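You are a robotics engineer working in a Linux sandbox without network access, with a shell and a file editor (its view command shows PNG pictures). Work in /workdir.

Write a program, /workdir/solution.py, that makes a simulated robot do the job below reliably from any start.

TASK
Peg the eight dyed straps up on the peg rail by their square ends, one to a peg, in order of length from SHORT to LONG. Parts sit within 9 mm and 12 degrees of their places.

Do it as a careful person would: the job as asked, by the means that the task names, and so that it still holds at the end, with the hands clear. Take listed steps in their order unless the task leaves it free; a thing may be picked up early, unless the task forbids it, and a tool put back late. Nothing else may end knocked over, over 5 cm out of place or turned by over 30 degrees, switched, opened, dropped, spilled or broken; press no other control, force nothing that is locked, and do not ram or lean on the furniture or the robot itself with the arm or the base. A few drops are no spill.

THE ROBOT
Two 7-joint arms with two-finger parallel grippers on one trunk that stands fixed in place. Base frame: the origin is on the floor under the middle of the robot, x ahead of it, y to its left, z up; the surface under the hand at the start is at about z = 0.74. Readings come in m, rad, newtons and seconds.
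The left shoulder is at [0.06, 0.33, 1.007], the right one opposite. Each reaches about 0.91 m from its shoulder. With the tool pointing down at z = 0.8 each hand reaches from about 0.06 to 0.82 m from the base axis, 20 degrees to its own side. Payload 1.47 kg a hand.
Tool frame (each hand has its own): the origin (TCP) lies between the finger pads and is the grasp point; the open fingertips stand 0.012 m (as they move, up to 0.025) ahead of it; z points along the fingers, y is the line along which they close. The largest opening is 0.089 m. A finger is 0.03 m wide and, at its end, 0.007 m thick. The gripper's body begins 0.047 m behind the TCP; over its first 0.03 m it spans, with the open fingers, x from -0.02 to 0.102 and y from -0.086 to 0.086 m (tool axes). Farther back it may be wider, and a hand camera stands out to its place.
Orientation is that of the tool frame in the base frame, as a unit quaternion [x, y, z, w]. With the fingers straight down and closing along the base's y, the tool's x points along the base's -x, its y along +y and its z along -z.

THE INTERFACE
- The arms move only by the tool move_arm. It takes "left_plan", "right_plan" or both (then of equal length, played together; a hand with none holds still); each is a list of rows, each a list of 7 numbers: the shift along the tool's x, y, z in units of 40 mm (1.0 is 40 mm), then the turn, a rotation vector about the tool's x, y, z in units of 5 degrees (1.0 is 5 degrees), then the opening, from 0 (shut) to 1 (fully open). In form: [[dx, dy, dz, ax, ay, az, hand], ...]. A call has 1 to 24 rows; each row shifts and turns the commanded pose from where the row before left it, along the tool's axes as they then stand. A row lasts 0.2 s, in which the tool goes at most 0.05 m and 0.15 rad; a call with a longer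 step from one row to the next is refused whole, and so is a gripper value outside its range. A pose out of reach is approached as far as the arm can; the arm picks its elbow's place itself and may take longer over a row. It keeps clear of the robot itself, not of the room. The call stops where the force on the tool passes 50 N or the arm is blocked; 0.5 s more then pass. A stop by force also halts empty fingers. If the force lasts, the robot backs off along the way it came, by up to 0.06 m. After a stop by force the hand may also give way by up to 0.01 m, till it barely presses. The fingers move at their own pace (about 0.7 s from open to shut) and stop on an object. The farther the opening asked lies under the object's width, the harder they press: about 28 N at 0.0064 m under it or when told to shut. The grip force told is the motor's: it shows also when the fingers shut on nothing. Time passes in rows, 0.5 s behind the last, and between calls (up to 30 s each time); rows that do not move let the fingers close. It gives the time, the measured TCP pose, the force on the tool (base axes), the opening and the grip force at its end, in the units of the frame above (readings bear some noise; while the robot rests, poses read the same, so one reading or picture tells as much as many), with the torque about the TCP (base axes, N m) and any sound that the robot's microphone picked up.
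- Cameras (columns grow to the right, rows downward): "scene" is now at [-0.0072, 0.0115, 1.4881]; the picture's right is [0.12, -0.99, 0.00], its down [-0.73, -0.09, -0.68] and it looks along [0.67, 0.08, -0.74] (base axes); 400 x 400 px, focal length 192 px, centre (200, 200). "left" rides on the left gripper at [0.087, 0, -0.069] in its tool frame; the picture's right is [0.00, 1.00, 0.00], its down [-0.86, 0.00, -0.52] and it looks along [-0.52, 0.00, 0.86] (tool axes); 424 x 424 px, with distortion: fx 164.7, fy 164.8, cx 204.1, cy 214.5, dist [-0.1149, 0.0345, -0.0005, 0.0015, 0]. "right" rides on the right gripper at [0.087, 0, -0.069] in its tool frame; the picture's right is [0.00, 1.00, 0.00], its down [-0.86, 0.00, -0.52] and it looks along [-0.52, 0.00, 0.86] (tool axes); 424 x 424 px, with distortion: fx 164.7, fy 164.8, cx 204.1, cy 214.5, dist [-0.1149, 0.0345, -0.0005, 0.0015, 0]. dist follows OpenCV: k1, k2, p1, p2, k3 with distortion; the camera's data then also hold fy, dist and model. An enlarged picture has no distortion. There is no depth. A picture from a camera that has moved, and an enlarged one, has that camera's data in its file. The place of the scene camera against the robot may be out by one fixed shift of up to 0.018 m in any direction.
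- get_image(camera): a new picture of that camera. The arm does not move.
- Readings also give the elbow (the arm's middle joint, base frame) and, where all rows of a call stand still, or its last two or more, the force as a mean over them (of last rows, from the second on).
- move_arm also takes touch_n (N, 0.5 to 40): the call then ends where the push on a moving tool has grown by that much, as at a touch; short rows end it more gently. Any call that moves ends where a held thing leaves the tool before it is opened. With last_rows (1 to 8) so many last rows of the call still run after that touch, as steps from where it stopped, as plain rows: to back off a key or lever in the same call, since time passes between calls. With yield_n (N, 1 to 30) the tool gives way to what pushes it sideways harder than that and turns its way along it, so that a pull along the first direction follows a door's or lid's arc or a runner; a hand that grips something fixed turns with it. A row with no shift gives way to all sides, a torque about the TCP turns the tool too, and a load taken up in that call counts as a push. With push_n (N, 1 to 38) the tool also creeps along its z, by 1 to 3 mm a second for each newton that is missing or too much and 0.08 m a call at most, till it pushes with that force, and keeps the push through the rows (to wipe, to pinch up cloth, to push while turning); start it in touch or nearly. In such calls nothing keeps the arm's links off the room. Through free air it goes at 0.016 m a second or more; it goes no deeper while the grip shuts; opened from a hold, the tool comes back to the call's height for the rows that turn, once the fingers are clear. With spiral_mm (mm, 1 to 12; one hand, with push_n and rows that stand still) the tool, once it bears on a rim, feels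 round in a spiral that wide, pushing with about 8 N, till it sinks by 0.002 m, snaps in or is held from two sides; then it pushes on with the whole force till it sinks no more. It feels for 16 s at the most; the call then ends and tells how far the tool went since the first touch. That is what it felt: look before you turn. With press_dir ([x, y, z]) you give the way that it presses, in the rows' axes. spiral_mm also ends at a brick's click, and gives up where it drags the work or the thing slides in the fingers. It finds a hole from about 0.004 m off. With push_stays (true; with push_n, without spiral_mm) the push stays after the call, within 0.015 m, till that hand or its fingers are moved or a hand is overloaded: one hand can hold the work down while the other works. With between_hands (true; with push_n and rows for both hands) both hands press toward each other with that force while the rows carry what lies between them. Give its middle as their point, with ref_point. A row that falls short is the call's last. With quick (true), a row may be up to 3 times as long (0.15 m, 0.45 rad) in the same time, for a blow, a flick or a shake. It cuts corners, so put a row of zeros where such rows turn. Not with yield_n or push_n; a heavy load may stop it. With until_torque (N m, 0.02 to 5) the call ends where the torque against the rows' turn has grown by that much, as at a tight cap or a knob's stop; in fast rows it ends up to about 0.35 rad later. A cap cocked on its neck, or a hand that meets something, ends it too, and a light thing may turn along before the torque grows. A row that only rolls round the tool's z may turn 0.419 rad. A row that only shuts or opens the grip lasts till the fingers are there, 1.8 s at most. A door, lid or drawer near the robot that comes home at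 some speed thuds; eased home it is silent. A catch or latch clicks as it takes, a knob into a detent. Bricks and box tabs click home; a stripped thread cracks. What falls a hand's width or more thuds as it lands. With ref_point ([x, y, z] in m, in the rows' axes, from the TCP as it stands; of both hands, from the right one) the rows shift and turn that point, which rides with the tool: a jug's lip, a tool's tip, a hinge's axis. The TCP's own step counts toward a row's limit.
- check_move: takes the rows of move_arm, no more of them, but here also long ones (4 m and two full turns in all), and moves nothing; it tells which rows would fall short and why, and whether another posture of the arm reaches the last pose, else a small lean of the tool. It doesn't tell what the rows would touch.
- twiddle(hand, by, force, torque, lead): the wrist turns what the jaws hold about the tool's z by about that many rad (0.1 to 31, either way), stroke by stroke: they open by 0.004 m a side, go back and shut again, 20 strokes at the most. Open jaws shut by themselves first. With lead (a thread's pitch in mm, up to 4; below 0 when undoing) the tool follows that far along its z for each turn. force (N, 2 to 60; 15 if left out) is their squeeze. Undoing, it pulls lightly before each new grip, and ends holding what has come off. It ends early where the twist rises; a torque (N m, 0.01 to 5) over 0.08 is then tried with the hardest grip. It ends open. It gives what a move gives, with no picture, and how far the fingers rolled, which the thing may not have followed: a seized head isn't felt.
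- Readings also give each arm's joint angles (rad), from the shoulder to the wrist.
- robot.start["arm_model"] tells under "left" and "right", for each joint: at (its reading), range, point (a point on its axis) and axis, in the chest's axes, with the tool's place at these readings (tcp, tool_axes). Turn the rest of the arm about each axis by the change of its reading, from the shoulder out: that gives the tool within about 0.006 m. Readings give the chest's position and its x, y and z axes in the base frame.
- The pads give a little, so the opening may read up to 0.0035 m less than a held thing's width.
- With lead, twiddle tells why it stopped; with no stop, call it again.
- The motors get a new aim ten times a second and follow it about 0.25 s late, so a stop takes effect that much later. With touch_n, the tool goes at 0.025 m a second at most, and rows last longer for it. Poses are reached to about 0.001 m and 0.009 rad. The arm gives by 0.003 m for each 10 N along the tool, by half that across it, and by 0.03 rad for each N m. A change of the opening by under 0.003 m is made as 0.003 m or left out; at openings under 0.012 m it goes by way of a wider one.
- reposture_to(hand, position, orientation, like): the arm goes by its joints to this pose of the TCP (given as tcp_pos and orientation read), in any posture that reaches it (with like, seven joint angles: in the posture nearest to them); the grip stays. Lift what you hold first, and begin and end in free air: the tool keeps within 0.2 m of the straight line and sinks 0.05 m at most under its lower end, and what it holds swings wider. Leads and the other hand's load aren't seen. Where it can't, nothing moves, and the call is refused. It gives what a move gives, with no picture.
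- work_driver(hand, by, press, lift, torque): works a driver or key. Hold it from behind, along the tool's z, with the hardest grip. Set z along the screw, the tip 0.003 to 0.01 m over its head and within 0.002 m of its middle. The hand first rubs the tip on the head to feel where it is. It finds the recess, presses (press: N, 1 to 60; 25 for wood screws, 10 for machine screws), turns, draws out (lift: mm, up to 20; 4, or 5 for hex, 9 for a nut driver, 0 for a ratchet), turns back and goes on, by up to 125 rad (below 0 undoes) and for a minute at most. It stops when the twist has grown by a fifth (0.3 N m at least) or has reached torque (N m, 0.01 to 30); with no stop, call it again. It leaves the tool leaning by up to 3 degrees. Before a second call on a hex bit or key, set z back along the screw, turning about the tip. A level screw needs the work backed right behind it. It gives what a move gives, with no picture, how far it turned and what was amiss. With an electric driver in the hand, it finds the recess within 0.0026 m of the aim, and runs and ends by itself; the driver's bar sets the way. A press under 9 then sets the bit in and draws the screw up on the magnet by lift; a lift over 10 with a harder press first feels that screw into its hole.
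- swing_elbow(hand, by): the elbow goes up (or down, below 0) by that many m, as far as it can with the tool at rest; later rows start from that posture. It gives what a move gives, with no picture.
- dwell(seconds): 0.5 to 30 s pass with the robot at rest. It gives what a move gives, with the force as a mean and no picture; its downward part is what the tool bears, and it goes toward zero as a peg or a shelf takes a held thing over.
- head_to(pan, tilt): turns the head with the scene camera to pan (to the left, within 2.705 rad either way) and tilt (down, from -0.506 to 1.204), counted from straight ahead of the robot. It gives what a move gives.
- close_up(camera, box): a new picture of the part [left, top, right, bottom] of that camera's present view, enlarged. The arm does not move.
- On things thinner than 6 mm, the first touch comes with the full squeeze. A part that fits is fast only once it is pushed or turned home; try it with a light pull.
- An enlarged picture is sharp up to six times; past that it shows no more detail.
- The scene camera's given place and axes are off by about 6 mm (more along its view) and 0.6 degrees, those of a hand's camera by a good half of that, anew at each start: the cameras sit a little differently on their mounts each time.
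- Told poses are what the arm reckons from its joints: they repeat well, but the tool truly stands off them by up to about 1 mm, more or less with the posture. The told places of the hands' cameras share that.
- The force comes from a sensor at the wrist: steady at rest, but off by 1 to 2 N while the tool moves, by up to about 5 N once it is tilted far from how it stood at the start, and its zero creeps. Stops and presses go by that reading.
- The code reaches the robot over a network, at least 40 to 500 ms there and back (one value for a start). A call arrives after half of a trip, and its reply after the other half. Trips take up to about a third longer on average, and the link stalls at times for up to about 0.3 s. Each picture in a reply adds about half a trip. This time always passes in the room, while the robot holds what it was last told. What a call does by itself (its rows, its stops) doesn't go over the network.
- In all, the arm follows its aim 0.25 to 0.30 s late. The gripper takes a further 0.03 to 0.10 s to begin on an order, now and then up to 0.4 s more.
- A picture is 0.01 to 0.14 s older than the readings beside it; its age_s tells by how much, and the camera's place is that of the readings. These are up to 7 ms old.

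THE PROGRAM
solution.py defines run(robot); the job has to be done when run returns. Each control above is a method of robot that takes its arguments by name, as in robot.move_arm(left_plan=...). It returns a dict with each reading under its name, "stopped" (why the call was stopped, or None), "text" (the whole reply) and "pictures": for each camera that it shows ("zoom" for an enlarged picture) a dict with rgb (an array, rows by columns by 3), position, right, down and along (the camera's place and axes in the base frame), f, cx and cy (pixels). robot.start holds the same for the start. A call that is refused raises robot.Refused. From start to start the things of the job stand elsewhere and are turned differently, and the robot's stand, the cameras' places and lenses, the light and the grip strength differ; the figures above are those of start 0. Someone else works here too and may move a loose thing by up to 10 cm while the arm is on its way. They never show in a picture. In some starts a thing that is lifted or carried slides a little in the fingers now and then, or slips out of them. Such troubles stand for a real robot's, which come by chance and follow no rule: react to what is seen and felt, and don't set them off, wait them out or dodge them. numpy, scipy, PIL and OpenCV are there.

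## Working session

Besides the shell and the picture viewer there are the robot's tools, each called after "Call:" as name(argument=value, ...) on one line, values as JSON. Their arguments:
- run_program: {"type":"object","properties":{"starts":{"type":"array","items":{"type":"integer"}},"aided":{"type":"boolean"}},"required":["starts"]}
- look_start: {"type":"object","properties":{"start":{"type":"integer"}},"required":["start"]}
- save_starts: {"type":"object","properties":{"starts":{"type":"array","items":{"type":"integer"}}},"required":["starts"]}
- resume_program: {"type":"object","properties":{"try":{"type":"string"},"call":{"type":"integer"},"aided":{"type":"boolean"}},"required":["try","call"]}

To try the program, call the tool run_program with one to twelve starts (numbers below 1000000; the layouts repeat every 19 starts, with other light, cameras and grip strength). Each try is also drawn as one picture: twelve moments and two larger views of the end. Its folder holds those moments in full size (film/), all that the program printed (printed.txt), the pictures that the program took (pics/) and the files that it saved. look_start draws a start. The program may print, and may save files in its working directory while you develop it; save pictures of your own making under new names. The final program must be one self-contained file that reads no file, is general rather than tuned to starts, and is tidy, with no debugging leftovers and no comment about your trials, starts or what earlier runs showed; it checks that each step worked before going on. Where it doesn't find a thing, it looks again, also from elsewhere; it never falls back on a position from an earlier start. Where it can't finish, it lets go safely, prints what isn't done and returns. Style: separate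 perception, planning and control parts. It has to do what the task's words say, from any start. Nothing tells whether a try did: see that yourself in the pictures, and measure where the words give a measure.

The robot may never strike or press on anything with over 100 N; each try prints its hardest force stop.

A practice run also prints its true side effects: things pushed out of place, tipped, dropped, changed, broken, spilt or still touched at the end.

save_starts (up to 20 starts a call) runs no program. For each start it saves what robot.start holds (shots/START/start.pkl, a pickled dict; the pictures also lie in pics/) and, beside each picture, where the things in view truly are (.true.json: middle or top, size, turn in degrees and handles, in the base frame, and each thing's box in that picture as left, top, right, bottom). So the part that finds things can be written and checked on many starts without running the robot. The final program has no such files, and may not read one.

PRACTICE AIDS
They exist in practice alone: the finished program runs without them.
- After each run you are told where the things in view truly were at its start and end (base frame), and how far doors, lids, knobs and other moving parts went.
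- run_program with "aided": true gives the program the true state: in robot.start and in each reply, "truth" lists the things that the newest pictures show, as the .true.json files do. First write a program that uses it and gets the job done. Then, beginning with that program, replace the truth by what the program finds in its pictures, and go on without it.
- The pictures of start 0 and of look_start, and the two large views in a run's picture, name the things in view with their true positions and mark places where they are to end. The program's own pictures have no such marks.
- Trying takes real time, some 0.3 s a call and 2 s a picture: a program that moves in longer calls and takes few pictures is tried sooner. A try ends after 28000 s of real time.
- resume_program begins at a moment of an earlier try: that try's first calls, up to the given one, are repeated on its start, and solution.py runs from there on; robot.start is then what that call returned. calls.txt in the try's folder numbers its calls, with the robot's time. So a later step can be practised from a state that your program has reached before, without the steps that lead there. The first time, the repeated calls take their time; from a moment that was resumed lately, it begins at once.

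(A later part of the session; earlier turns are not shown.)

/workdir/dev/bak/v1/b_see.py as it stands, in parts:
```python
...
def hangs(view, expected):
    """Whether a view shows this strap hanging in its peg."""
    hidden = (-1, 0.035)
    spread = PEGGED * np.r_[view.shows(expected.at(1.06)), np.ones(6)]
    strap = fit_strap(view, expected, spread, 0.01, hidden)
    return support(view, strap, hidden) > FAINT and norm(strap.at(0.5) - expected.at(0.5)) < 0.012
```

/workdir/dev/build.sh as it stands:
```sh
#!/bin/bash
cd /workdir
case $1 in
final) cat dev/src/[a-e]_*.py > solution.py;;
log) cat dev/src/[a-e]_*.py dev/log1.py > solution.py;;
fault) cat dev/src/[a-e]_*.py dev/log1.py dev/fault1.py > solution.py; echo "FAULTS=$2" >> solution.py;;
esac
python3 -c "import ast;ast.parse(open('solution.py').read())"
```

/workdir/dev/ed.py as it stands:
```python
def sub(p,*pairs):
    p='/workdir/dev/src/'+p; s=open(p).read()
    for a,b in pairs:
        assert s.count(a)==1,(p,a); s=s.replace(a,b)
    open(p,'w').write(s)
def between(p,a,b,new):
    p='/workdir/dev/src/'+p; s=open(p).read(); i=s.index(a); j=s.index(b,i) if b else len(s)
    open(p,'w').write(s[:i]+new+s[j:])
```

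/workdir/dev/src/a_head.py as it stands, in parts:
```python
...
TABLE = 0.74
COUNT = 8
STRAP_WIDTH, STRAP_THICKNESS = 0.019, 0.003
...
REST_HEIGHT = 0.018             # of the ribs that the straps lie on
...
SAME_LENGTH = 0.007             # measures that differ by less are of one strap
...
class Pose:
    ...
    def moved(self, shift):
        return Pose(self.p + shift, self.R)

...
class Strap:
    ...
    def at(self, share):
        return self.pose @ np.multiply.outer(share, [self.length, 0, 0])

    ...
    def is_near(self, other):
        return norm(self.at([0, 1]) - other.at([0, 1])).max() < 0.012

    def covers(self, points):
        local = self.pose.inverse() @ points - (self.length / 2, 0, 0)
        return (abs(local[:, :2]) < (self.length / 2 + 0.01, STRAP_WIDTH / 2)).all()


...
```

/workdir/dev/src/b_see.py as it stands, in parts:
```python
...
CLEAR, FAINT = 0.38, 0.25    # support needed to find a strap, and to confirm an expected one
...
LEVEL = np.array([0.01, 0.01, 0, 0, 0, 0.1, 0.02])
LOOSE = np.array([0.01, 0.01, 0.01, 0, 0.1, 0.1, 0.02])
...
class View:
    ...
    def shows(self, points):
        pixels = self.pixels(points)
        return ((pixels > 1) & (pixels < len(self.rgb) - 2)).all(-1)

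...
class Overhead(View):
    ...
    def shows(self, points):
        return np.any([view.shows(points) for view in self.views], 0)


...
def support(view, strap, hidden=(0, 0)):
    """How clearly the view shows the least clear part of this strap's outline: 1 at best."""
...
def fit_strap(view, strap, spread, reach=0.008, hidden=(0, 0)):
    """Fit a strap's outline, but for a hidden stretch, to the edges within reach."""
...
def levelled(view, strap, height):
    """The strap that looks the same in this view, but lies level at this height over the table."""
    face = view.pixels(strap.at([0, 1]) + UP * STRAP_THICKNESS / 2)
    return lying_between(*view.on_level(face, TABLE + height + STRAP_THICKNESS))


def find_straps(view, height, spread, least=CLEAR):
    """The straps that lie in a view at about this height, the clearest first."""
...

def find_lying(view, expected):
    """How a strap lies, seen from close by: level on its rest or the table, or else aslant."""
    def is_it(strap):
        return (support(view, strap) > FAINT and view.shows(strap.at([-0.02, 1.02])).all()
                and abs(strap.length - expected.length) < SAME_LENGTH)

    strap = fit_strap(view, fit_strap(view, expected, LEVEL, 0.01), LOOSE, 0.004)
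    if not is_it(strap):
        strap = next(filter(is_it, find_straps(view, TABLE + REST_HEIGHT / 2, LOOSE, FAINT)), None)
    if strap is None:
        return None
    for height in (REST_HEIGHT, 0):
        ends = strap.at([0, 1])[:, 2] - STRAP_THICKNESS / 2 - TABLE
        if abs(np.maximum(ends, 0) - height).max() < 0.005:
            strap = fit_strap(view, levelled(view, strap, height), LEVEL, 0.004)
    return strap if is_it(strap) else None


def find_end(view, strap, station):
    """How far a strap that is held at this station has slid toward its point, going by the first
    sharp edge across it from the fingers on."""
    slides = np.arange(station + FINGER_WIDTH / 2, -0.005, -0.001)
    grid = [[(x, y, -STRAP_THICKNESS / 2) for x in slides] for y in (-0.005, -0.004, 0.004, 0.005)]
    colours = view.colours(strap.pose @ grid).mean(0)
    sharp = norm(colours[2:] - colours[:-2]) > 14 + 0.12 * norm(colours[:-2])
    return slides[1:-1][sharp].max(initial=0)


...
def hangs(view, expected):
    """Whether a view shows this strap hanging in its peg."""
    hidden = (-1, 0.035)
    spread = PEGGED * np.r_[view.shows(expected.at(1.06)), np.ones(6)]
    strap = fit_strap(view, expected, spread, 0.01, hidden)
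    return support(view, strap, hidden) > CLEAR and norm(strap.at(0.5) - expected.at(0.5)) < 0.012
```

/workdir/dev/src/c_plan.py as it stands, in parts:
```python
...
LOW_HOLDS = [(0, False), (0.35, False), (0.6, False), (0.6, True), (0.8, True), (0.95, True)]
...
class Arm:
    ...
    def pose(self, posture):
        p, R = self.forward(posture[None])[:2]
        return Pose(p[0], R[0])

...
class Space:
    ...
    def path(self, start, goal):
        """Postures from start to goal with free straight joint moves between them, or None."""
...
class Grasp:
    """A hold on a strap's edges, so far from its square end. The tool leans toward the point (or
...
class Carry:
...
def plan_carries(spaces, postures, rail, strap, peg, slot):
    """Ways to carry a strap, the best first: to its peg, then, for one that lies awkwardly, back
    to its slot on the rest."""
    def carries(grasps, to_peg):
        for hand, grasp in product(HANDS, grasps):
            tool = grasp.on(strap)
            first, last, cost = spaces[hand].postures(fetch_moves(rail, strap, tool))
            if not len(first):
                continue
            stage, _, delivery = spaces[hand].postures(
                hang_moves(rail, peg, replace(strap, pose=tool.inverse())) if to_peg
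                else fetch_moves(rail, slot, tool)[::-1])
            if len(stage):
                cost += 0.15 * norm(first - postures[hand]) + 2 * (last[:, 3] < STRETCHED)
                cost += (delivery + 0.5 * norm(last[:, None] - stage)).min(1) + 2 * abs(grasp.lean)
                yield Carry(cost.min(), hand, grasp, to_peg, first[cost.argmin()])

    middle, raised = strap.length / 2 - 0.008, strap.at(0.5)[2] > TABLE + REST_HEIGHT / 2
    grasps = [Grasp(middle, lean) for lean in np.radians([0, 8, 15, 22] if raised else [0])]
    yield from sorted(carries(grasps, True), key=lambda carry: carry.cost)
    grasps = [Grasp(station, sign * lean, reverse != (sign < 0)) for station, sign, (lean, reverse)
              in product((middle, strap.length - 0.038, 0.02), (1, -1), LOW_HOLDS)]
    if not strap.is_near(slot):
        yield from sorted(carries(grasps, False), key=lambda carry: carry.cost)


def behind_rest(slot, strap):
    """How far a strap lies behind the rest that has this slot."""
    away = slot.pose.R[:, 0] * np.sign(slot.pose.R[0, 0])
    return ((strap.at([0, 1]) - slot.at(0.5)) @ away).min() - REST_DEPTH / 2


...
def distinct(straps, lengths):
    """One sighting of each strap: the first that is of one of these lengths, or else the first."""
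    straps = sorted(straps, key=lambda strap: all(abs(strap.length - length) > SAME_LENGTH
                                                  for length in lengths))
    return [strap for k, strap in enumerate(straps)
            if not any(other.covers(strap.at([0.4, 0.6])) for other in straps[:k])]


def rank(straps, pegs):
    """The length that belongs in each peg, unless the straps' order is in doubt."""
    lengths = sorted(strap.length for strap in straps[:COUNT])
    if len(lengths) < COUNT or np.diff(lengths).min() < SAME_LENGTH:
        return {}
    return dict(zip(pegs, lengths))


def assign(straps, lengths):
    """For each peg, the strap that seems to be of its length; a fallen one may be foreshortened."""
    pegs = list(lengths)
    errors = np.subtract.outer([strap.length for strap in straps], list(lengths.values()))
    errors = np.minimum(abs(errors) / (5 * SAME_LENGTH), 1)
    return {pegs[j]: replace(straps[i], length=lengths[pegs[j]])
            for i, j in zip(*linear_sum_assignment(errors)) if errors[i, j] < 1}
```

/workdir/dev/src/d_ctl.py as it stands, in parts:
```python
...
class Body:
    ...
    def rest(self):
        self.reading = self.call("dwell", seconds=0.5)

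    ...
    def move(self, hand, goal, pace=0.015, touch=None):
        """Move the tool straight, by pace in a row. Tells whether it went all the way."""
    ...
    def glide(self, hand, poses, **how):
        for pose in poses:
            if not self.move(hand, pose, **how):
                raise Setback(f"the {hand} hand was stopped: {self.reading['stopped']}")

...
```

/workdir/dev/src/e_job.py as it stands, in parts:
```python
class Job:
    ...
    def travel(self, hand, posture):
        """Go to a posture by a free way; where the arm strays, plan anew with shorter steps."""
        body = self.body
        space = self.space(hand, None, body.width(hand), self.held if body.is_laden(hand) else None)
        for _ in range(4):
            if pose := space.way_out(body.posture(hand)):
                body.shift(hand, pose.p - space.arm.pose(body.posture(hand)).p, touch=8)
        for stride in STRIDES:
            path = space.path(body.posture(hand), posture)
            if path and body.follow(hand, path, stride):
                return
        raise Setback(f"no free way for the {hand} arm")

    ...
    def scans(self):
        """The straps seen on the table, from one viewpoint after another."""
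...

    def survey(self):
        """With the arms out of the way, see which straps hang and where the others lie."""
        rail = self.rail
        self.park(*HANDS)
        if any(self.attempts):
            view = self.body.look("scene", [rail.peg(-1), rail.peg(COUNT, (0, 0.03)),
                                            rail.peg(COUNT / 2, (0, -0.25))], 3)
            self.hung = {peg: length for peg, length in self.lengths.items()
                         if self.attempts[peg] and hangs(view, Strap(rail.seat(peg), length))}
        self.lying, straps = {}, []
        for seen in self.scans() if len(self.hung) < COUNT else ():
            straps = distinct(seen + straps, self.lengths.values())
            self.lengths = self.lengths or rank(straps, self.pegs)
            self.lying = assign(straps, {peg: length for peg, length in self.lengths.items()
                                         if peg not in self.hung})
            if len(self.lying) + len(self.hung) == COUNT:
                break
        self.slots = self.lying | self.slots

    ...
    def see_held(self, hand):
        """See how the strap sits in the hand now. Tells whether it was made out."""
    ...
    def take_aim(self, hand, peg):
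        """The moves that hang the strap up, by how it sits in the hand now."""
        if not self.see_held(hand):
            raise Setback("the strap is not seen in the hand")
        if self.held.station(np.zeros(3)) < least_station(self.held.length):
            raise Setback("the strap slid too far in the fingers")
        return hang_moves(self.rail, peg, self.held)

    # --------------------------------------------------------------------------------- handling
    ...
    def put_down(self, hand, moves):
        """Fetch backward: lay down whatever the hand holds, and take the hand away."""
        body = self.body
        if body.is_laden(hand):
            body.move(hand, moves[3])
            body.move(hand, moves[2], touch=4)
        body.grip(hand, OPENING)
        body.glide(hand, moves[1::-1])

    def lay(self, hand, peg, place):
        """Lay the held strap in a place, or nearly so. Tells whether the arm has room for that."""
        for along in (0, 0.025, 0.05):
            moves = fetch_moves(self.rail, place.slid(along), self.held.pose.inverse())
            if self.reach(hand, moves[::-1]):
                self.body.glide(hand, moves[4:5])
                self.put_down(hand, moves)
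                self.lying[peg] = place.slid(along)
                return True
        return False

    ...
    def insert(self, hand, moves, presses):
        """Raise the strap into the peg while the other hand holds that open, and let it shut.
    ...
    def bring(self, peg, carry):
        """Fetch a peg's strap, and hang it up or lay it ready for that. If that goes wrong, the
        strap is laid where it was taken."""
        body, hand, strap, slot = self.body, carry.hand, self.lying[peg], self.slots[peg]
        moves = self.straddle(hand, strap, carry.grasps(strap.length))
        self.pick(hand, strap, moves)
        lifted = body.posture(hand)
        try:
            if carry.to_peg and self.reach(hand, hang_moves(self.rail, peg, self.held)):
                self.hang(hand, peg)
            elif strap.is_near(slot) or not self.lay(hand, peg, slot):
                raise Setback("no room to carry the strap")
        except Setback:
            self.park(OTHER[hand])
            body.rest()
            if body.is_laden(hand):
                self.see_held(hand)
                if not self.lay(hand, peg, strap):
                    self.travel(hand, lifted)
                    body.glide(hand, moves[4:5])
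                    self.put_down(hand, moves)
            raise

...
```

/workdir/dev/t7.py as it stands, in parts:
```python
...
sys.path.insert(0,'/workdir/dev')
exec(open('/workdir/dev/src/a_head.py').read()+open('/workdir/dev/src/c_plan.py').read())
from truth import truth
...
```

```bash
cd /workdir/dev; cat > /tmp/e.py <<'EOF'
import sys; sys.path.insert(0,'/workdir/dev')
from ed import *
sub('b_see.py',("return support(view, strap, hidden) > CLEAR and norm","return support(view, strap, hidden) > FAINT and norm"))
between('b_see.py','def find_lying(','def find_end(','''def find_lying(view, expected):
    """How a strap lies, seen from close by: level on its rest or the table, or else aslant, in
    which case its length tells how far off it is."""
    def is_it(strap, slack=1.5):
        return (support(view, strap) > FAINT and view.shows(strap.at([-0.02, 1.02])).all()
                and abs(strap.length - expected.length) < slack * SAME_LENGTH)

    strap = fit_strap(view, fit_strap(view, expected, LEVEL, 0.01), LOOSE, 0.004)
    if not is_it(strap):
        strap = next(filter(is_it, find_straps(view, TABLE + REST_HEIGHT / 2, LOOSE, FAINT)), None)
    if strap is None:
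        return None
    ends = np.maximum(strap.at([0, 1])[:, 2] - STRAP_THICKNESS / 2 - TABLE, 0)
    for height in (REST_HEIGHT, 0):
        if abs(ends - height).max() < 0.005:
            strap = fit_strap(view, levelled(view, strap, height), LEVEL, 0.004)
            return strap if is_it(strap, 1) else None
    farther = (strap.pose.p - view.pose.p) * (expected.length / strap.length - 1)
    return replace(expected, pose=strap.pose.moved(farther))


''')
between('c_plan.py','def assign(',None,'''def assign(straps, lengths, known):
    """For each peg, the strap that seems to be of its length; a fallen one may be foreshortened.
    In doubt, a strap is taken to lie where it was known to."""
    pegs = list(lengths)
    errors = np.subtract.outer([strap.length for strap in straps], list(lengths.values()))
    errors = np.sqrt(np.minimum(abs(errors) / (5 * SAME_LENGTH), 1))
    stayed = np.reshape([peg in known and known[peg].covers(strap.at([0.1, 0.9]))
                         for strap, peg in product(straps, pegs)], errors.shape)
    return {pegs[j]: replace(straps[i], length=lengths[pegs[j]])
            for i, j in zip(*linear_sum_assignment(errors - 0.3 * stayed)) if errors[i, j] < 1}

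''')
between('c_plan.py','    middle, raised = strap.length / 2','def behind_rest(','''    middle, raised = strap.length / 2 - 0.008, strap.at(0.5)[2] > TABLE + REST_HEIGHT / 2
    ways = [([Grasp(middle, lean) for lean in np.radians([0, 8, 15, 22] if raised else [0])], True)]
    if not strap.is_near(slot):
        holds = product((middle, strap.length - 0.038, 0.02), (1, -1), LOW_HOLDS)
        ways.append(([Grasp(station, sign * lean, reverse != (sign < 0))
                      for station, sign, (lean, reverse) in holds], False))
    aslant = abs(strap.pose.R[2, 0]) > 0.05
    for way in reversed(ways) if aslant else ways:
        yield from sorted(carries(*way), key=lambda carry: carry.cost)


''')
sub('c_plan.py',('''"""Ways to carry a strap, the best first: to its peg, then, for one that lies awkwardly, back
    to its slot on the rest."""''','''"""Ways to carry a strap, the best first: to its peg or, for one that lies awkwardly, back to
    its slot on the rest."""'''))
sub('e_job.py',('''        self.lying, straps = {}, []
        for seen in self.scans() if len(self.hung) < COUNT else ():
            straps = distinct(seen + straps, self.lengths.values())
            self.lengths = self.lengths or rank(straps, self.pegs)
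            self.lying = assign(straps, {peg: length for peg, length in self.lengths.items()
                                         if peg not in self.hung})
''','''        known, self.lying, straps = self.lying, {}, []
        for seen in self.scans() if len(self.hung) < COUNT else ():
            straps = distinct(straps + seen, self.wanted().values())
            self.lengths = self.lengths or rank(straps, self.pegs)
            self.lying = assign(straps, self.wanted(), known)
'''),
('''    def survey(self):''','''    def wanted(self):
        """By peg: the lengths of the straps that do not hang yet."""
        return {peg: length for peg, length in self.lengths.items() if peg not in self.hung}

    def survey(self):'''),
("        for _ in range(4):\n            if pose :=","        for _ in range(8):\n            if pose :="),
('''            body.move(hand, moves[3])
            body.move(hand, moves[2], touch=4)''','''            body.move(hand, moves[3], touch=8)
            body.move(hand, moves[2], touch=4)'''),
("                self.body.glide(hand, moves[4:5])\n                self.put_down","                self.body.move(hand, moves[4], touch=8)\n                self.put_down"),
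('''                self.see_held(hand)
                if not self.lay(hand, peg, strap):
                    self.travel(hand, lifted)
                    body.glide(hand, moves[4:5])
''','''                if not self.see_held(hand):
                    self.held = replace(self.held, length=1.5 * self.held.length)
                if not (self.lay(hand, peg, slot) or self.lay(hand, peg, strap)):
                    self.travel(hand, lifted)
                    body.move(hand, moves[4], touch=8)
'''),
('''If that goes wrong, the
        strap is laid where it was taken."""''','''If that goes wrong, the
        strap is laid back; one that is not made out is given room for having slid to its end."""'''))
EOF
python3 /tmp/e.py; ./build.sh fault "{4:('slip',2,1),6:('slip',1,2)}"; tail -n 3 src/c_plan.py; head -n 3 src/d_ctl.py; cat log1.py; cat an.sh
```

```text
    return {pegs[j]: replace(straps[i], length=lengths[pegs[j]])
            for i, j in zip(*linear_sum_assignment(errors - 0.3 * stayed)) if errors[i, j] < 1}


# ======================================================================================== control


import pickle,traceback,time
_out=open('trace.txt','w'); LOG=[]
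def note(*a): _out.write(' '.join(map(str,a))+'\n'); _out.flush()
_call=Body.call
def call(self,control,**k):
    try: r=_call(self,control,**k)
    except Setback as e: note('REFUSED',e,k); raise
    if control=='close_up':
        fn=[f.name for f in traceback.extract_stack() if f.name not in('wrapped','<listcomp>')][-3]
        LOG.append(dict(tag=(fn,),cam=k['camera'],box=k['box'],pic=r['pictures']['zoom'],truth=r.get('truth'),cor=self.correction[k['camera']].p,reading={a:b for a,b in self.reading.items() if a not in('pictures','truth','text')}))
        note('pic',len(LOG)-1,fn,k['camera'])
    h=k.get('hand') or ('left' if 'left_plan' in k else 'right' if 'right_plan' in k else None)
    if h: note(f"t{r['time']:.1f}",control[:4],h[0],r[h+'_tcp_pos'],'F',r[h+'_contact_force'],'w',r[h+'_grip_width'],'dq %.2f'%abs(np.array(k['like'])-r[h+'_joint angles']).max() if 'like' in k else '',(r['stopped'] or '')[:150],*[f'SOUND {v}' for a,v in r.items() if 'sound' in a and v])
    return r
Body.call=call
def fmt(x):
    if isinstance(x,Strap): return f'S({(x.pose.p*1000).round(1).tolist()} d{x.pose.R[:,0].round(3).tolist()} L{x.length*1000:.1f})'
    if isinstance(x,Carry): return f'{x.hand} {x.grasp.station:.3f} {np.degrees(x.grasp.lean):.0f} rev={x.grasp.reverse} peg={x.to_peg}'
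    if isinstance(x,Rail): return f'Rail({x.pose.p.round(4).tolist()} {np.degrees(x.pose.R[1,0]):.2f})'
    if isinstance(x,Pose): return str(x.p.round(4).tolist())
    if isinstance(x,(list,tuple)) and x and isinstance(x[0],Strap): return '\n     '+'\n     '.join(map(fmt,x))
    if isinstance(x,(float,np.floating)): return f'{x:.4f}'
    return str(x) if isinstance(x,(str,int,bool,np.bool_,type(None))) else '_'
def wrap(f,name):
    def wrapped(*a,**k):
        if name in('approach','survey','put_down','drag'): note('=====',name,*map(fmt,a))
        try: r=f(*a,**k)
        except Setback as e: note('SETBACK',name,e); raise
        note('>',name,*[fmt(x) for x in a if fmt(x)!='_'],'->',fmt(r)); return r
    return wrapped
for n in 'fit_rail mount_correction read_sign find_lying find_held hangs'.split(): globals()[n]=wrap(globals()[n],n)
for n in 'bring survey scan_table open_peg approach put_down drag'.split(): setattr(Job,n,wrap(getattr(Job,n),n))
_follow=Body.follow
def follow(s,*a):
    r=_follow(s,*a)
    if not r: note('STRAYED',a[0],a[2],s.posture(a[0]).tolist())
    return r
Body.follow=follow
_run=run
def run(robot):
    try: _run(robot)
    finally: note('cpu',time.process_time()); pickle.dump(LOG,open('log.pkl','wb'))
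#!/bin/bash
for d in /workdir/runs/$1*; do echo "$(basename $d) hung $(grep -c '> bring' $d/trace.txt) felt $(grep '> open_peg' $d/trace.txt | awk '{printf "%.1f ",$NF*1000}') $(grep -E 'SETBACK|REFUSED|STRAYED|SOUND' $d/trace.txt | cut -c1-110 | tr '\n' ';')"; done
```

Call:
run_program(starts=[6668,3,33,36])

```text
start 6668: the program ran to its end; ended at 1457 s after 870 calls; force stops 1, the hardest at 73 N; side effects: none; picture: runs/037_start6668/film.png
truly, at the start (base frame, m): black dyed short strap middle [0.358, -0.125, 0.759], turned -95.0 degrees; brown dyed short strap middle [0.378, 0.083, 0.759], turned -95.0 degrees; black dyed short strap middle [0.348, -0.228, 0.759], turned -95.0 degrees; beige dyed short strap middle [0.368, -0.021, 0.759], turned -95.0 degrees; brown dyed short strap middle [0.382, 0.134, 0.759], turned -95.0 degrees; black dyed short strap middle [0.353, -0.176, 0.759], turned -95.0 degrees; red dyed short strap middle [0.373, 0.031, 0.759], turned -95.0 degrees; black dyed short strap middle [0.363, -0.073, 0.759], turned -95.0 degrees; second rail peg jaw middle [0.575, 0.1, 1.022], turned to -0.0 degrees (shut 0.0, open 27.0); third rail peg jaw middle [0.575, 0.04, 1.022], turned to -0.0 degrees (shut 0.0, open 27.0); first rail peg jaw middle [0.575, 0.16, 1.022], turned to -0.0 degrees (shut 0.0, open 27.0); fourth rail peg jaw middle [0.575, -0.02, 1.022], turned to -0.0 degrees (shut 0.0, open 27.0); fifth rail peg jaw middle [0.575, -0.08, 1.022], turned to -0.0 degrees (shut 0.0, open 27.0); seventh rail peg jaw middle [0.575, -0.2, 1.022], turned to -0.0 degrees (shut 0.0, open 27.0); sixth rail peg jaw middle [0.575, -0.14, 1.022], turned to -0.0 degrees (shut 0.0, open 27.0); eighth rail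 peg jaw middle [0.575, -0.26, 1.022], turned to -0.0 degrees (shut 0.0, open 27.0)
truly, at the end (base frame, m): black dyed short strap middle [0.579, 0.161, 0.958], turned -90.0 degrees; brown dyed short strap middle [0.579, 0.1, 0.95], turned -90.0 degrees; black dyed short strap middle [0.579, 0.04, 0.943], turned -90.0 degrees; beige dyed short strap middle [0.579, -0.019, 0.935], turned 90.0 degrees; brown dyed short strap middle [0.579, -0.079, 0.927], turned -90.0 degrees; black dyed short strap middle [0.579, -0.141, 0.92], turned -90.0 degrees; red dyed short strap middle [0.373, 0.029, 0.757], turned -96.0 degrees; black dyed short strap middle [0.363, -0.074, 0.757], turned -95.0 degrees; eighth rail peg jaw middle [0.575, -0.26, 1.022], turned to -0.0 degrees (shut 0.0, open 27.0); seventh rail peg jaw middle [0.575, -0.2, 1.022], turned to -0.0 degrees (shut 0.0, open 27.0); first rail peg jaw middle [0.575, 0.16, 1.022], turned to 5.2 degrees (shut 0.0, open 27.0); sixth rail peg jaw middle [0.575, -0.14, 1.022], turned to 5.1 degrees (shut 0.0, open 27.0); second rail peg jaw middle [0.575, 0.1, 1.022], turned to 4.8 degrees (shut 0.0, open 27.0); fifth rail peg jaw middle [0.575, -0.08, 1.022], turned to 5.3 degrees (shut 0.0, open 27.0); third rail peg jaw middle [0.575, 0.04, 1.022], turned to 5.0 degrees (shut 0.0, open 27.0); fourth rail peg jaw middle [0.575, -0.02, 1.022], turned to 5.0 degrees (shut 0.0, open 27.0)
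truly, parts that move: second rail peg jaw turns from 0 (shut) to 27 (open) degrees: -0 at the start, -0 to 18.7 on the way, 4.8 at the end; third rail peg jaw turns from 0 (shut) to 27 (open) degrees: -0 at the start, -0 to 18.6 on the way, 5 at the end; first rail peg jaw turns from 0 (shut) to 27 (open) degrees: -0 at the start, -0 to 20.6 on the way, 5.2 at the end; fourth rail peg jaw turns from 0 (shut) to 27 (open) degrees: -0 at the start, -0 to 18.4 on the way, 5 at the end; fifth rail peg jaw turns from 0 (shut) to 27 (open) degrees: -0 at the start, -0 to 19.6 on the way, 5.3 at the end; seventh rail peg jaw turns from 0 (shut) to 27 (open) degrees: -0 at the start, -0 to -0 on the way, -0 at the end; sixth rail peg jaw turns from 0 (shut) to 27 (open) degrees: -0 at the start, -0 to 19.9 on the way, 5.1 at the end; eighth rail peg jaw turns from 0 (shut) to 27 (open) degrees: -0 at the start, -0 to -0 on the way, -0 at the end
Peg 4: the strap slipped from the fingers; looking again.
Peg 5: the strap slid too far in the fingers; looking again.
Peg 7: the left hand was stopped: stopped in row 4 (left hand): the force on the tool passed its limit at 73 N (the readings are from after the stop); the commanded pose is now the measured one; looking again.
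Not done: no strap hangs in pegs [7], counted from the left.

start 3: the program ran to its end; ended at 1274 s after 483 calls; force stops 0; side effects: none; picture: runs/037_start3/film.png
truly, at the start (base frame, m): black dyed short strap middle [0.629, -0.064, 0.759], turned -88.0 degrees; brown dyed short strap middle [0.621, 0.144, 0.759], turned -88.0 degrees; black dyed short strap middle [0.634, -0.168, 0.759], turned -88.0 degrees; beige dyed short strap middle [0.625, 0.04, 0.759], turned -88.0 degrees; brown dyed short strap middle [0.619, 0.196, 0.759], turned -88.0 degrees; black dyed short strap middle [0.631, -0.116, 0.759], turned -88.0 degrees; red dyed short strap middle [0.623, 0.092, 0.759], turned -88.0 degrees; black dyed short strap middle [0.627, -0.012, 0.759], turned -88.0 degrees; seventh rail peg jaw middle [0.675, -0.15, 1.022], turned to -0.0 degrees (shut 0.0, open 27.0); second rail peg jaw middle [0.675, 0.15, 1.022], turned to -0.0 degrees (shut 0.0, open 27.0); sixth rail peg jaw middle [0.675, -0.09, 1.022], turned to -0.0 degrees (shut 0.0, open 27.0); eighth rail peg jaw middle [0.675, -0.21, 1.022], turned to -0.0 degrees (shut 0.0, open 27.0); third rail peg jaw middle [0.675, 0.09, 1.022], turned to -0.0 degrees (shut 0.0, open 27.0); first rail peg jaw middle [0.675, 0.21, 1.022], turned to -0.0 degrees (shut 0.0, open 27.0); fifth rail peg jaw middle [0.675, -0.03, 1.022], turned to -0.0 degrees (shut 0.0, open 27.0); fourth rail peg jaw middle [0.675, 0.03, 1.022], turned to -0.0 degrees (shut 0.0, open 27.0)
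truly, at the end (base frame, m): black dyed short strap middle [0.679, 0.21, 0.958], turned -90.0 degrees; brown dyed short strap middle [0.679, 0.149, 0.95], turned -90.0 degrees; black dyed short strap middle [0.679, 0.09, 0.943], turned -90.0 degrees; beige dyed short strap middle [0.679, 0.03, 0.934], turned -90.0 degrees; brown dyed short strap middle [0.758, 0.011, 0.741], turned 61.0 degrees; black dyed short strap middle [0.679, -0.092, 0.924], turned -90.0 degrees; red dyed short strap middle [0.754, -0.14, 0.751], turned -84.0 degrees; black dyed short strap middle [0.679, -0.212, 0.911], turned -90.0 degrees; first rail peg jaw middle [0.675, 0.21, 1.022], turned to 4.7 degrees (shut 0.0, open 27.0); eighth rail peg jaw middle [0.674, -0.21, 1.022], turned to 5.4 degrees (shut 0.0, open 27.0); second rail peg jaw middle [0.675, 0.15, 1.022], turned to 4.9 degrees (shut 0.0, open 27.0); seventh rail peg jaw middle [0.675, -0.15, 1.022], turned to -0.0 degrees (shut 0.0, open 27.0); sixth rail peg jaw middle [0.675, -0.09, 1.022], turned to 4.7 degrees (shut 0.0, open 27.0); third rail peg jaw middle [0.675, 0.09, 1.022], turned to 5.0 degrees (shut 0.0, open 27.0)
truly, parts that move: seventh rail peg jaw turns from 0 (shut) to 27 (open) degrees: -0 at the start, -0 to -0 on the way, -0 at the end; second rail peg jaw turns from 0 (shut) to 27 (open) degrees: -0 at the start, -0 to 19.1 on the way, 4.9 at the end; sixth rail peg jaw turns from 0 (shut) to 27 (open) degrees: -0 at the start, -0 to 17.2 on the way, 4.7 at the end; eighth rail peg jaw turns from 0 (shut) to 27 (open) degrees: -0 at the start, -0 to 20.6 on the way, 5.4 at the end; third rail peg jaw turns from 0 (shut) to 27 (open) degrees: -0 at the start, -0 to 19.2 on the way, 5 at the end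; first rail peg jaw turns from 0 (shut) to 27 (open) degrees: -0 at the start, -0 to 17.3 on the way, 4.7 at the end; fifth rail peg jaw turns from 0 (shut) to 27 (open) degrees: -0 at the start, -0 to -0 on the way, -0 at the end; fourth rail peg jaw turns from 0 (shut) to 27 (open) degrees: -0 at the start, -0 to 19.9 on the way, 5.3 at the end
Peg 5: the strap is not seen in the hand; looking again.
Peg 5: the strap lies out of reach; looking again.
Peg 5: the strap lies out of reach; looking again.
Peg 5: the strap lies out of reach; looking again.
Peg 7: the strap is not seen in the hand; looking again.
Peg 5: the strap lies out of reach; looking again.
Peg 5: the strap lies out of reach; looking again.
Peg 5: the strap lies out of reach; looking again.
Peg 5: the strap lies out of reach; looking again.
Peg 8: the strap lies out of reach; looking again.
Peg 5: the strap lies out of reach; looking again.
Peg 5: the strap lies out of reach; looking again.
Peg 5: the strap lies out of reach; looking again.
Peg 8: the strap lies out of reach; looking again.
Peg 5: the strap lies out of reach; looking again.
Peg 5: the strap lies out of reach; looking again.
Peg 5: the strap lies out of reach; looking again.
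Peg 5: the strap lies out of reach; looking again.
Peg 5: the strap lies out of reach; looking again.
Not done: no strap hangs in pegs [5], counted from the left.

start 33: the program ran to its end; ended at 3193 s after 1207 calls; force stops 0; side effects: none; picture: runs/037_start33/film.png
truly, at the start (base frame, m): black dyed short strap middle [0.609, -0.082, 0.759], turned -96.0 degrees; brown dyed short strap middle [0.631, 0.124, 0.759], turned -96.0 degrees; black dyed short strap middle [0.597, -0.186, 0.759], turned -96.0 degrees; beige dyed short strap middle [0.62, 0.021, 0.759], turned -96.0 degrees; brown dyed short strap middle [0.637, 0.176, 0.759], turned -96.0 degrees; black dyed short strap middle [0.603, -0.134, 0.759], turned -96.0 degrees; red dyed short strap middle [0.626, 0.073, 0.759], turned -96.0 degrees; black dyed short strap middle [0.614, -0.031, 0.759], turned -96.0 degrees
truly, at the end (base frame, m): black dyed short strap middle [0.779, 0.213, 0.953], turned -90.0 degrees; brown dyed short strap middle [0.779, 0.151, 0.948], turned -90.0 degrees; black dyed short strap middle [0.779, 0.09, 0.942], turned -90.0 degrees; beige dyed short strap middle [0.779, 0.03, 0.934], turned -90.0 degrees; brown dyed short strap middle [0.779, -0.028, 0.925], turned -90.0 degrees; black dyed short strap middle [0.779, -0.087, 0.917], turned -90.0 degrees; red dyed short strap middle [0.667, -0.104, 0.756], turned 50.0 degrees; black dyed short strap middle [0.779, -0.209, 0.905], turned -90.0 degrees
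truly, parts that move: first rail peg jaw turns from 0 (shut) to 27 (open) degrees: -0 at the start, -0 to 20.9 on the way, 5.4 at the end; second rail peg jaw turns from 0 (shut) to 27 (open) degrees: -0 at the start, -0 to 19.8 on the way, 5 at the end; third rail peg jaw turns from 0 (shut) to 27 (open) degrees: -0 at the start, -0 to 18.1 on the way, 4.9 at the end; fourth rail peg jaw turns from 0 (shut) to 27 (open) degrees: -0 at the start, -0 to 20.7 on the way, 5.4 at the end; fifth rail peg jaw turns from 0 (shut) to 27 (open) degrees: -0 at the start, -0 to 17.6 on the way, 4.9 at the end; sixth rail peg jaw turns from 0 (shut) to 27 (open) degrees: -0 at the start, -0 to 21.5 on the way, 5.4 at the end; seventh rail peg jaw turns from 0 (shut) to 27 (open) degrees: -0 at the start, -0 to -0 on the way, -0 at the end; eighth rail peg jaw turns from 0 (shut) to 27 (open) degrees: -0 at the start, -0 to 16.2 on the way, 4.9 at the end
Peg 5: the left arm was stopped: stopped (left hand): the held thing left the tool; the commanded pose is now the measured one; looking again.
Peg 5: the strap no longer lies where it was seen; looking again.
Peg 5: no room for the hand at the strap; looking again.
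Peg 5: no room for the hand at the strap; looking again.
Peg 7: the left arm was stopped: stopped (left hand): the held thing left the tool; the commanded pose is now the measured one; looking again.
Peg 7: the strap no longer lies where it was seen; looking again.
Peg 7: the strap no longer lies where it was seen; looking again.
Peg 7: the strap no longer lies where it was seen; looking again.
Peg 5: the strap no longer lies where it was seen; looking again.
Peg 5: the strap no longer lies where it was seen; looking again.
Peg 7: the strap no longer lies where it was seen; looking again.
Peg 7: the fingers missed the strap's edges; looking again.
Peg 7: the strap no longer lies where it was seen; looking again.
Peg 7: the strap no longer lies where it was seen; looking again.
Peg 7: the strap no longer lies where it was seen; looking again.
Peg 7: the strap no longer lies where it was seen; looking again.
Peg 7: the strap no longer lies where it was seen; looking again.
Peg 7: the strap no longer lies where it was seen; looking again.
Peg 7: the strap no longer lies where it was seen; looking again.
Peg 7: the strap no longer lies where it was seen; looking again.
Peg 7: the strap no longer lies where it was seen; looking again.
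Peg 7: the strap no longer lies where it was seen; looking again.
Not done: no strap hangs in pegs [7, 8], counted from the left.

start 36: the program ran to its end; ended at 747 s after 448 calls; force stops 0; side effects: none; picture: runs/037_start36/film.png
truly, at the start (base frame, m): black dyed short strap middle [0.597, -0.08, 0.759], turned -74.0 degrees; brown dyed short strap middle [0.54, 0.12, 0.759], turned -74.0 degrees; black dyed short strap middle [0.626, -0.18, 0.759], turned -74.0 degrees; beige dyed short strap middle [0.568, 0.02, 0.759], turned -74.0 degrees; brown dyed short strap middle [0.526, 0.17, 0.759], turned -74.0 degrees; black dyed short strap middle [0.611, -0.13, 0.759], turned -74.0 degrees; red dyed short strap middle [0.554, 0.07, 0.759], turned -74.0 degrees; black dyed short strap middle [0.583, -0.03, 0.759], turned -74.0 degrees; third rail peg jaw middle [0.675, 0.09, 1.022], turned to -0.0 degrees (shut 0.0, open 27.0); second rail peg jaw middle [0.675, 0.15, 1.022], turned to -0.0 degrees (shut 0.0, open 27.0); fourth rail peg jaw middle [0.675, 0.03, 1.022], turned to -0.0 degrees (shut 0.0, open 27.0); first rail peg jaw middle [0.675, 0.21, 1.022], turned to -0.0 degrees (shut 0.0, open 27.0); fifth rail peg jaw middle [0.675, -0.03, 1.022], turned to -0.0 degrees (shut 0.0, open 27.0); seventh rail peg jaw middle [0.675, -0.15, 1.022], turned to -0.0 degrees (shut 0.0, open 27.0); sixth rail peg jaw middle [0.675, -0.09, 1.022], turned to -0.0 degrees (shut 0.0, open 27.0); eighth rail peg jaw middle [0.675, -0.21, 1.022], turned to -0.0 degrees (shut 0.0, open 27.0)
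truly, at the end (base frame, m): black dyed short strap middle [0.679, 0.209, 0.956], turned -90.0 degrees; brown dyed short strap middle [0.679, 0.15, 0.949], turned -90.0 degrees; black dyed short strap middle [0.679, 0.09, 0.941], turned -90.0 degrees; beige dyed short strap middle [0.679, 0.03, 0.934], turned -90.0 degrees; brown dyed short strap middle [0.679, -0.03, 0.929], turned -90.0 degrees; black dyed short strap middle [0.679, -0.09, 0.921], turned -90.0 degrees; red dyed short strap middle [0.679, -0.15, 0.913], turned -90.0 degrees; black dyed short strap middle [0.679, -0.21, 0.907], turned -90.0 degrees; eighth rail peg jaw middle [0.674, -0.21, 1.023], turned to 6.5 degrees (shut 0.0, open 27.0); first rail peg jaw middle [0.675, 0.21, 1.022], turned to 5.0 degrees (shut 0.0, open 27.0); seventh rail peg jaw middle [0.675, -0.15, 1.022], turned to 5.0 degrees (shut 0.0, open 27.0); second rail peg jaw middle [0.675, 0.15, 1.022], turned to 5.3 degrees (shut 0.0, open 27.0); sixth rail peg jaw middle [0.674, -0.09, 1.023], turned to 6.5 degrees (shut 0.0, open 27.0); third rail peg jaw middle [0.675, 0.09, 1.022], turned to 5.4 degrees (shut 0.0, open 27.0)
truly, parts that move: third rail peg jaw turns from 0 (shut) to 27 (open) degrees: -0 at the start, -0 to 21.3 on the way, 5.4 at the end; second rail peg jaw turns from 0 (shut) to 27 (open) degrees: -0 at the start, -0 to 20.5 on the way, 5.3 at the end; fourth rail peg jaw turns from 0 (shut) to 27 (open) degrees: -0 at the start, -0 to 17.3 on the way, 4.8 at the end; first rail peg jaw turns from 0 (shut) to 27 (open) degrees: -0 at the start, -0 to 19.4 on the way, 5 at the end; fifth rail peg jaw turns from 0 (shut) to 27 (open) degrees: -0 at the start, -0 to 16.9 on the way, 4.8 at the end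; seventh rail peg jaw turns from 0 (shut) to 27 (open) degrees: -0 at the start, -0 to 19.1 on the way, 5 at the end; sixth rail peg jaw turns from 0 (shut) to 27 (open) degrees: -0 at the start, -0 to 20.5 on the way, 6.5 at the end; eighth rail peg jaw turns from 0 (shut) to 27 (open) degrees: -0 at the start, -0 to 21.1 on the way, 6.5 at the end
Peg 5: the strap slid too far in the fingers; looking again.
Peg 7: no room for both hands at the peg; looking again.
All straps hang in their pegs, from SHORT to LONG.
```

```bash
cd /workdir; d=runs/037_start6668; n=$(grep -n '73 N' $d/trace.txt | head -1 | cut -d: -f1); sed -n "$((n-45)),$((n+12))p" $d/trace.txt | cut -c1-170; echo ...; tail -n +$((n+12)) $d/trace.txt | grep -E '^(>|=|SET|FAULT|     S)' | cut -c1-170 | head -90
```

```text
> find_held [0.5656, -0.1402, 0.9278] S([579.1, -140.2, 1013.2] d[-0.003, -0.0, -1.0] L183.9) -> S([579.1, -140.2, 1013.2] d[-0.003, -0.0, -1.0] L183.9)
t531.4 move l [0.5663, -0.1395, 0.9274] F [-1.2, 0.7, 0.3] w 0.0356  
t533.1 move l [0.506, -0.1394, 0.943] F [-1.5, 0.4, 0.2] w 0.0356  
pic 51 hang left
> hangs S([580.6, -139.9, 1012.5] d[0.0, 0.0, -1.0] L183.9) -> True
> bring 5 left 0.085 0 rev=False peg=True -> None
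===== approach _ 6
t536.2 repo r [0.4186, -0.1211, 1.1606] F [0.3, 0.1, -0.2] w 0.0 dq 0.04 
t538.1 repo r [0.3189, -0.304, 1.15] F [0.4, -0.3, 0.0] w 0.0 dq 0.03 
t539.0 move l [0.5063, -0.1394, 0.943] F [-1.2, 0.6, 0.2] w 0.0356  
t540.9 repo l [0.4708, -0.1171, 0.8536] F [-1.0, 0.7, 0.7] w 0.0356 dq 0.01 
t542.6 repo l [0.4178, -0.1055, 0.895] F [-1.0, 1.3, 0.9] w 0.0356 dq 0.04 
t544.3 repo l [0.4005, -0.1083, 0.8452] F [-0.6, 1.5, 1.0] w 0.0356 dq 0.01 
t545.9 repo l [0.3819, 0.0299, 0.8422] F [-0.5, 0.1, 0.0] w 0.0356 dq 0.00 
pic 52 see_lying left
> find_lying S([472.7, 20.5, 759.5] d[-0.995, 0.097, 0.0] L199.2) -> S([474.0, 20.9, 759.5] d[-0.996, 0.094, 0.0] L200.2)
> approach 6 -> left 0.092 0 rev=False peg=True
t547.8 move l [0.3825, 0.0302, 0.7973] F [0.0, 0.0, 0.1] w 0.0356  
t549.5 move l [0.3826, 0.0299, 0.7726] F [0.1, 0.1, 0.3] w 0.0356  
t550.9 move l [0.3826, 0.0298, 0.7729] F [0.2, 0.0, 0.6] w 0.0187  
t552.0 move l [0.3829, 0.0297, 0.7976] F [0.3, -0.1, 0.1] w 0.0187  
t552.9 move l [0.3831, 0.0295, 0.7976] F [0.3, -0.1, -0.1] w 0.0187  
t554.6 move l [0.3824, 0.0298, 0.8583] F [0.0, -0.3, -0.1] w 0.0187  
t556.7 repo l [0.4362, -0.1457, 0.8752] F [-0.8, 1.4, 1.3] w 0.0187 dq 0.02 
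REFUSED reposture_to was refused: it found no way there; nothing moved {'hand': 'left', 'position': [0.46503211338328365, -0.1156434937718068, 0.9265781856131882], 'like'
STRAYED left 0.9 [1.417, 0.485, -0.702, 1.901, -2.037, -0.211, -0.394]
t558.4 repo l [0.47, -0.178, 0.8889] F [-1.0, 1.1, 0.9] w 0.0187 dq 0.02 
t559.8 repo l [0.4859, -0.1822, 0.9126] F [-0.8, 1.3, 0.8] w 0.0187 dq 0.04 
t561.1 repo l [0.4803, -0.1598, 0.9409] F [-1.1, 0.6, 0.5] w 0.0187 dq 0.02 
t562.3 repo l [0.5169, -0.2002, 0.9303] F [-1.3, 0.2, 0.0] w 0.0187 dq 0.00 
FAULT slip
t564.5 move l [0.5169, -0.1998, 0.9307] F [-1.2, 0.1, 0.5] w 0.0044  
pic 53 see_held left
> find_held [0.5169, -0.1998, 0.9307] S([530.7, -199.5, 1022.5] d[-0.005, -0.003, -1.0] L200.2) -> S([584.4, -198.6, 1003.4] d[-0.51, -0.006, -0.86] L200.2)
pic 54 see_held left
> find_held [0.5169, -0.1998, 0.9307] S([584.4, -198.6, 1003.4] d[-0.51, -0.006, -0.86] L200.2) -> None
t568.9 move l [0.503, -0.2004, 0.9449] F [-1.2, 0.5, 0.9] w 0.0044  
t570.4 move l [0.4884, -0.1998, 0.9593] F [-1.0, 0.3, 0.6] w 0.0044  
t572.1 repo l [0.4107, -0.0486, 0.9166] F [0.2, -3.1, 16.2] w 0.006 dq 0.06 
t574.0 repo l [0.3792, 0.0274, 0.8729] F [4.3, 0.6, 8.8] w 0.0156 dq 0.07 
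t575.1 move l [0.3803, 0.0285, 0.8769] F [0.8, 3.7, 8.7] w 0.0112  stopped in row 1 (left hand): the force on the tool changed by as much as was asked; the commanded pose
===== put_down _ left _
t576.3 move l [0.3799, 0.0283, 0.88] F [0.6, 2.9, 8.5] w 0.0083  stopped in row 1 (left hand): the force on the tool changed by as much as was asked; the commanded pose n
t577.4 move l [0.3795, 0.028, 0.8828] F [0.3, 2.1, 6.2] w 0.0065  stopped in row 1 (left hand): the force on the tool changed by as much as was asked; the commanded pose 
t579.4 move l [0.3793, 0.028, 0.8831] F [-0.1, 1.3, 1.6] w 0.0359  
t580.7 move l [0.388, 0.0277, 0.8786] F [-0.9, 0.9, -0.3] w 0.0359  stopped in row 4 (left hand): the force on the tool passed its limit at 73 N (the readings are from af
SETBACK put_down the left hand was stopped: stopped in row 4 (left hand): the force on the tool passed its limit at 73 N (the readings are from after the stop); the comma
SETBACK bring the left hand was stopped: stopped in row 4 (left hand): the force on the tool passed its limit at 73 N (the readings are from after the stop); the commande
===== survey _
t582.3 repo l [0.4602, 0.2324, 1.0355] F [0.2, 0.0, 0.1] w 0.0359 dq 0.01 
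t583.9 repo l [0.3191, 0.3038, 1.1506] F [0.1, 0.0, 0.4] w 0.0359 dq 0.04 
pic 55 survey scene
> hangs S([580.1, 160.1, 1012.5] d[0.0, 0.0, -1.0] L110.2) -> True
> hangs S([580.2, 100.1, 1012.5] d[0.0, 0.0, -1.0] L124.3) -> True
> hangs S([580.3, 40.1, 1012.5] d[0.0, 0.0, -1.0] L140.5) -> True
> hangs S([580.4, -19.9, 1012.5] d[0.0, 0.0, -1.0] L154.6) -> True
> hangs S([580.5, -79.9, 1012.5] d[0.0, 0.0, -1.0] L169.0) -> True
> hangs S([580.6, -139.9, 1012.5] d[0.0, 0.0, -1.0] L185.5) -> True
...
> hangs S([580.6, -139.9, 1012.5] d[0.0, 0.0, -1.0] L185.5) -> True
> hangs S([580.7, -199.9, 1012.5] d[0.0, 0.0, -1.0] L199.2) -> False
> scan_table scene -> 
     S([317.6, 87.9, 759.5] d[0.188, -0.982, 0.0] L200.3)
> scan_table scene -> 
     S([317.6, 87.9, 759.5] d[0.188, -0.982, 0.0] L200.1)
     S([419.9, -16.8, 759.5] d[-0.972, -0.234, 0.0] L214.3)
> survey -> None
===== approach _ 6
> find_lying S([317.6, 87.9, 759.5] d[0.188, -0.982, 0.0] L199.2) -> S([323.7, 90.6, 745.1] d[0.119, -0.984, 0.134] L199.2)
> find_lying S([323.7, 90.6, 745.1] d[0.119, -0.984, 0.134] L199.2) -> S([323.9, 91.2, 744.8] d[0.12, -0.983, 0.137] L199.2)
> approach 6 -> left 0.161 0 rev=False peg=False
===== put_down _ left _
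> put_down left -> None
> bring 6 left 0.161 0 rev=False peg=False -> None
===== approach _ 6
> find_lying S([472.8, 20.5, 759.5] d[-0.995, 0.097, 0.0] L199.2) -> S([471.2, 19.8, 741.3] d[-0.984, 0.097, 0.152] L199.2)
> find_lying S([471.2, 19.8, 741.3] d[-0.984, 0.097, 0.152] L199.2) -> S([471.1, 19.7, 741.6] d[-0.982, 0.096, 0.161] L199.2)
> approach 6 -> left 0.161 0 rev=False peg=False
===== put_down _ left _
> put_down left -> None
> bring 6 left 0.161 0 rev=False peg=False -> None
===== approach _ 6
> find_lying S([472.8, 20.5, 759.5] d[-0.995, 0.097, 0.0] L199.2) -> S([472.0, 20.4, 741.8] d[-0.984, 0.092, 0.154] L199.2)
> find_lying S([472.0, 20.4, 741.8] d[-0.984, 0.092, 0.154] L199.2) -> S([471.5, 20.2, 741.8] d[-0.982, 0.092, 0.165] L199.2)
> approach 6 -> left 0.161 0 rev=False peg=False
===== put_down _ left _
> put_down left -> None
> bring 6 left 0.161 0 rev=False peg=False -> None
===== approach _ 6
> find_lying S([472.8, 20.5, 759.5] d[-0.995, 0.097, 0.0] L199.2) -> S([471.3, 18.9, 741.4] d[-0.983, 0.101, 0.156] L199.2)
> find_lying S([471.3, 18.9, 741.4] d[-0.983, 0.101, 0.156] L199.2) -> S([470.6, 18.9, 741.4] d[-0.981, 0.1, 0.167] L199.2)
> approach 6 -> left 0.161 0 rev=False peg=False
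===== put_down _ left _
> put_down left -> None
> bring 6 left 0.161 0 rev=False peg=False -> None
===== approach _ 6
> find_lying S([472.8, 20.5, 759.5] d[-0.995, 0.097, 0.0] L199.2) -> S([472.0, 19.7, 741.6] d[-0.984, 0.097, 0.152] L199.2)
> find_lying S([472.0, 19.7, 741.6] d[-0.984, 0.097, 0.152] L199.2) -> S([471.4, 19.4, 741.7] d[-0.982, 0.097, 0.162] L199.2)
> approach 6 -> left 0.161 0 rev=False peg=False
===== put_down _ left _
> put_down left -> None
> bring 6 left 0.161 0 rev=False peg=False -> None
===== approach _ 6
> find_lying S([472.8, 20.5, 759.5] d[-0.995, 0.097, 0.0] L199.2) -> S([472.2, 19.8, 741.4] d[-0.983, 0.093, 0.156] L199.2)
> find_lying S([472.2, 19.8, 741.4] d[-0.983, 0.093, 0.156] L199.2) -> S([471.5, 19.9, 741.7] d[-0.982, 0.092, 0.165] L199.2)
> approach 6 -> left 0.161 0 rev=False peg=False
===== put_down _ left _
> put_down left -> None
> bring 6 left 0.161 0 rev=False peg=False -> None
===== approach _ 6
> find_lying S([472.8, 20.5, 759.5] d[-0.995, 0.097, 0.0] L199.2) -> S([472.8, 20.9, 741.6] d[-0.984, 0.091, 0.152] L199.2)
> find_lying S([472.8, 20.9, 741.6] d[-0.984, 0.091, 0.152] L199.2) -> S([472.3, 20.6, 741.8] d[-0.982, 0.091, 0.164] L199.2)
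> approach 6 -> left 0.161 0 rev=False peg=False
===== put_down _ left _
> put_down left -> None
> bring 6 left 0.161 0 rev=False peg=False -> None
===== approach _ 7
> find_lying S([419.9, -16.8, 759.5] d[-0.972, -0.234, 0.0] L215.0) -> S([419.2, -14.4, 759.5] d[-0.961, -0.277, 0.0] L214.4)
> approach 7 -> left 0.100 0 rev=False peg=True
===== put_down _ left _
> put_down left -> None
> bring 7 left 0.100 0 rev=False peg=True -> None
===== approach _ 7
> find_lying S([470.7, -83.6, 759.5] d[-0.995, 0.096, 0.0] L215.0) -> S([471.1, -87.5, 741.0] d[-0.981, 0.123, 0.148] L215.0)
> find_lying S([471.1, -87.5, 741.0] d[-0.981, 0.123, 0.148] L215.0) -> S([470.2, -87.3, 741.7] d[-0.981, 0.123, 0.148] L215.0)
> approach 7 -> left 0.177 0 rev=False peg=False
===== put_down _ left _
> put_down left -> None
> bring 7 left 0.177 0 rev=False peg=False -> None
===== approach _ 7
> find_lying S([470.7, -83.6, 759.5] d[-0.995, 0.096, 0.0] L215.0) -> S([470.4, -84.0, 741.0] d[-0.987, 0.093, 0.13] L215.0)
> find_lying S([470.4, -84.0, 741.0] d[-0.987, 0.093, 0.13] L215.0) -> S([471.4, -84.1, 740.6] d[-0.987, 0.093, 0.133] L215.0)
> approach 7 -> left 0.177 0 rev=False peg=False
===== put_down _ left _
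> put_down left -> None
> bring 7 left 0.177 0 rev=False peg=False -> None
===== approach _ 7
> find_lying S([470.7, -83.6, 759.5] d[-0.995, 0.096, 0.0] L215.0) -> S([469.1, -82.8, 741.2] d[-0.986, 0.089, 0.138] L215.0)
> find_lying S([469.1, -82.8, 741.2] d[-0.986, 0.089, 0.138] L215.0) -> S([468.4, -82.9, 741.4] d[-0.984, 0.089, 0.152] L215.0)
> approach 7 -> left 0.177 0 rev=False peg=False
===== put_down _ left _
> put_down left -> None
> bring 7 left 0.177 0 rev=False peg=False -> None
===== approach _ 7
> find_lying S([470.7, -83.6, 759.5] d[-0.995, 0.096, 0.0] L215.0) -> S([470.6, -83.9, 741.3] d[-0.987, 0.094, 0.132] L215.0)
> find_lying S([470.6, -83.9, 741.3] d[-0.987, 0.094, 0.132] L215.0) -> S([469.7, -83.7, 741.3] d[-0.984, 0.094, 0.149] L215.0)
> approach 7 -> left 0.177 0 rev=False peg=False
===== put_down _ left _
> put_down left -> None
```

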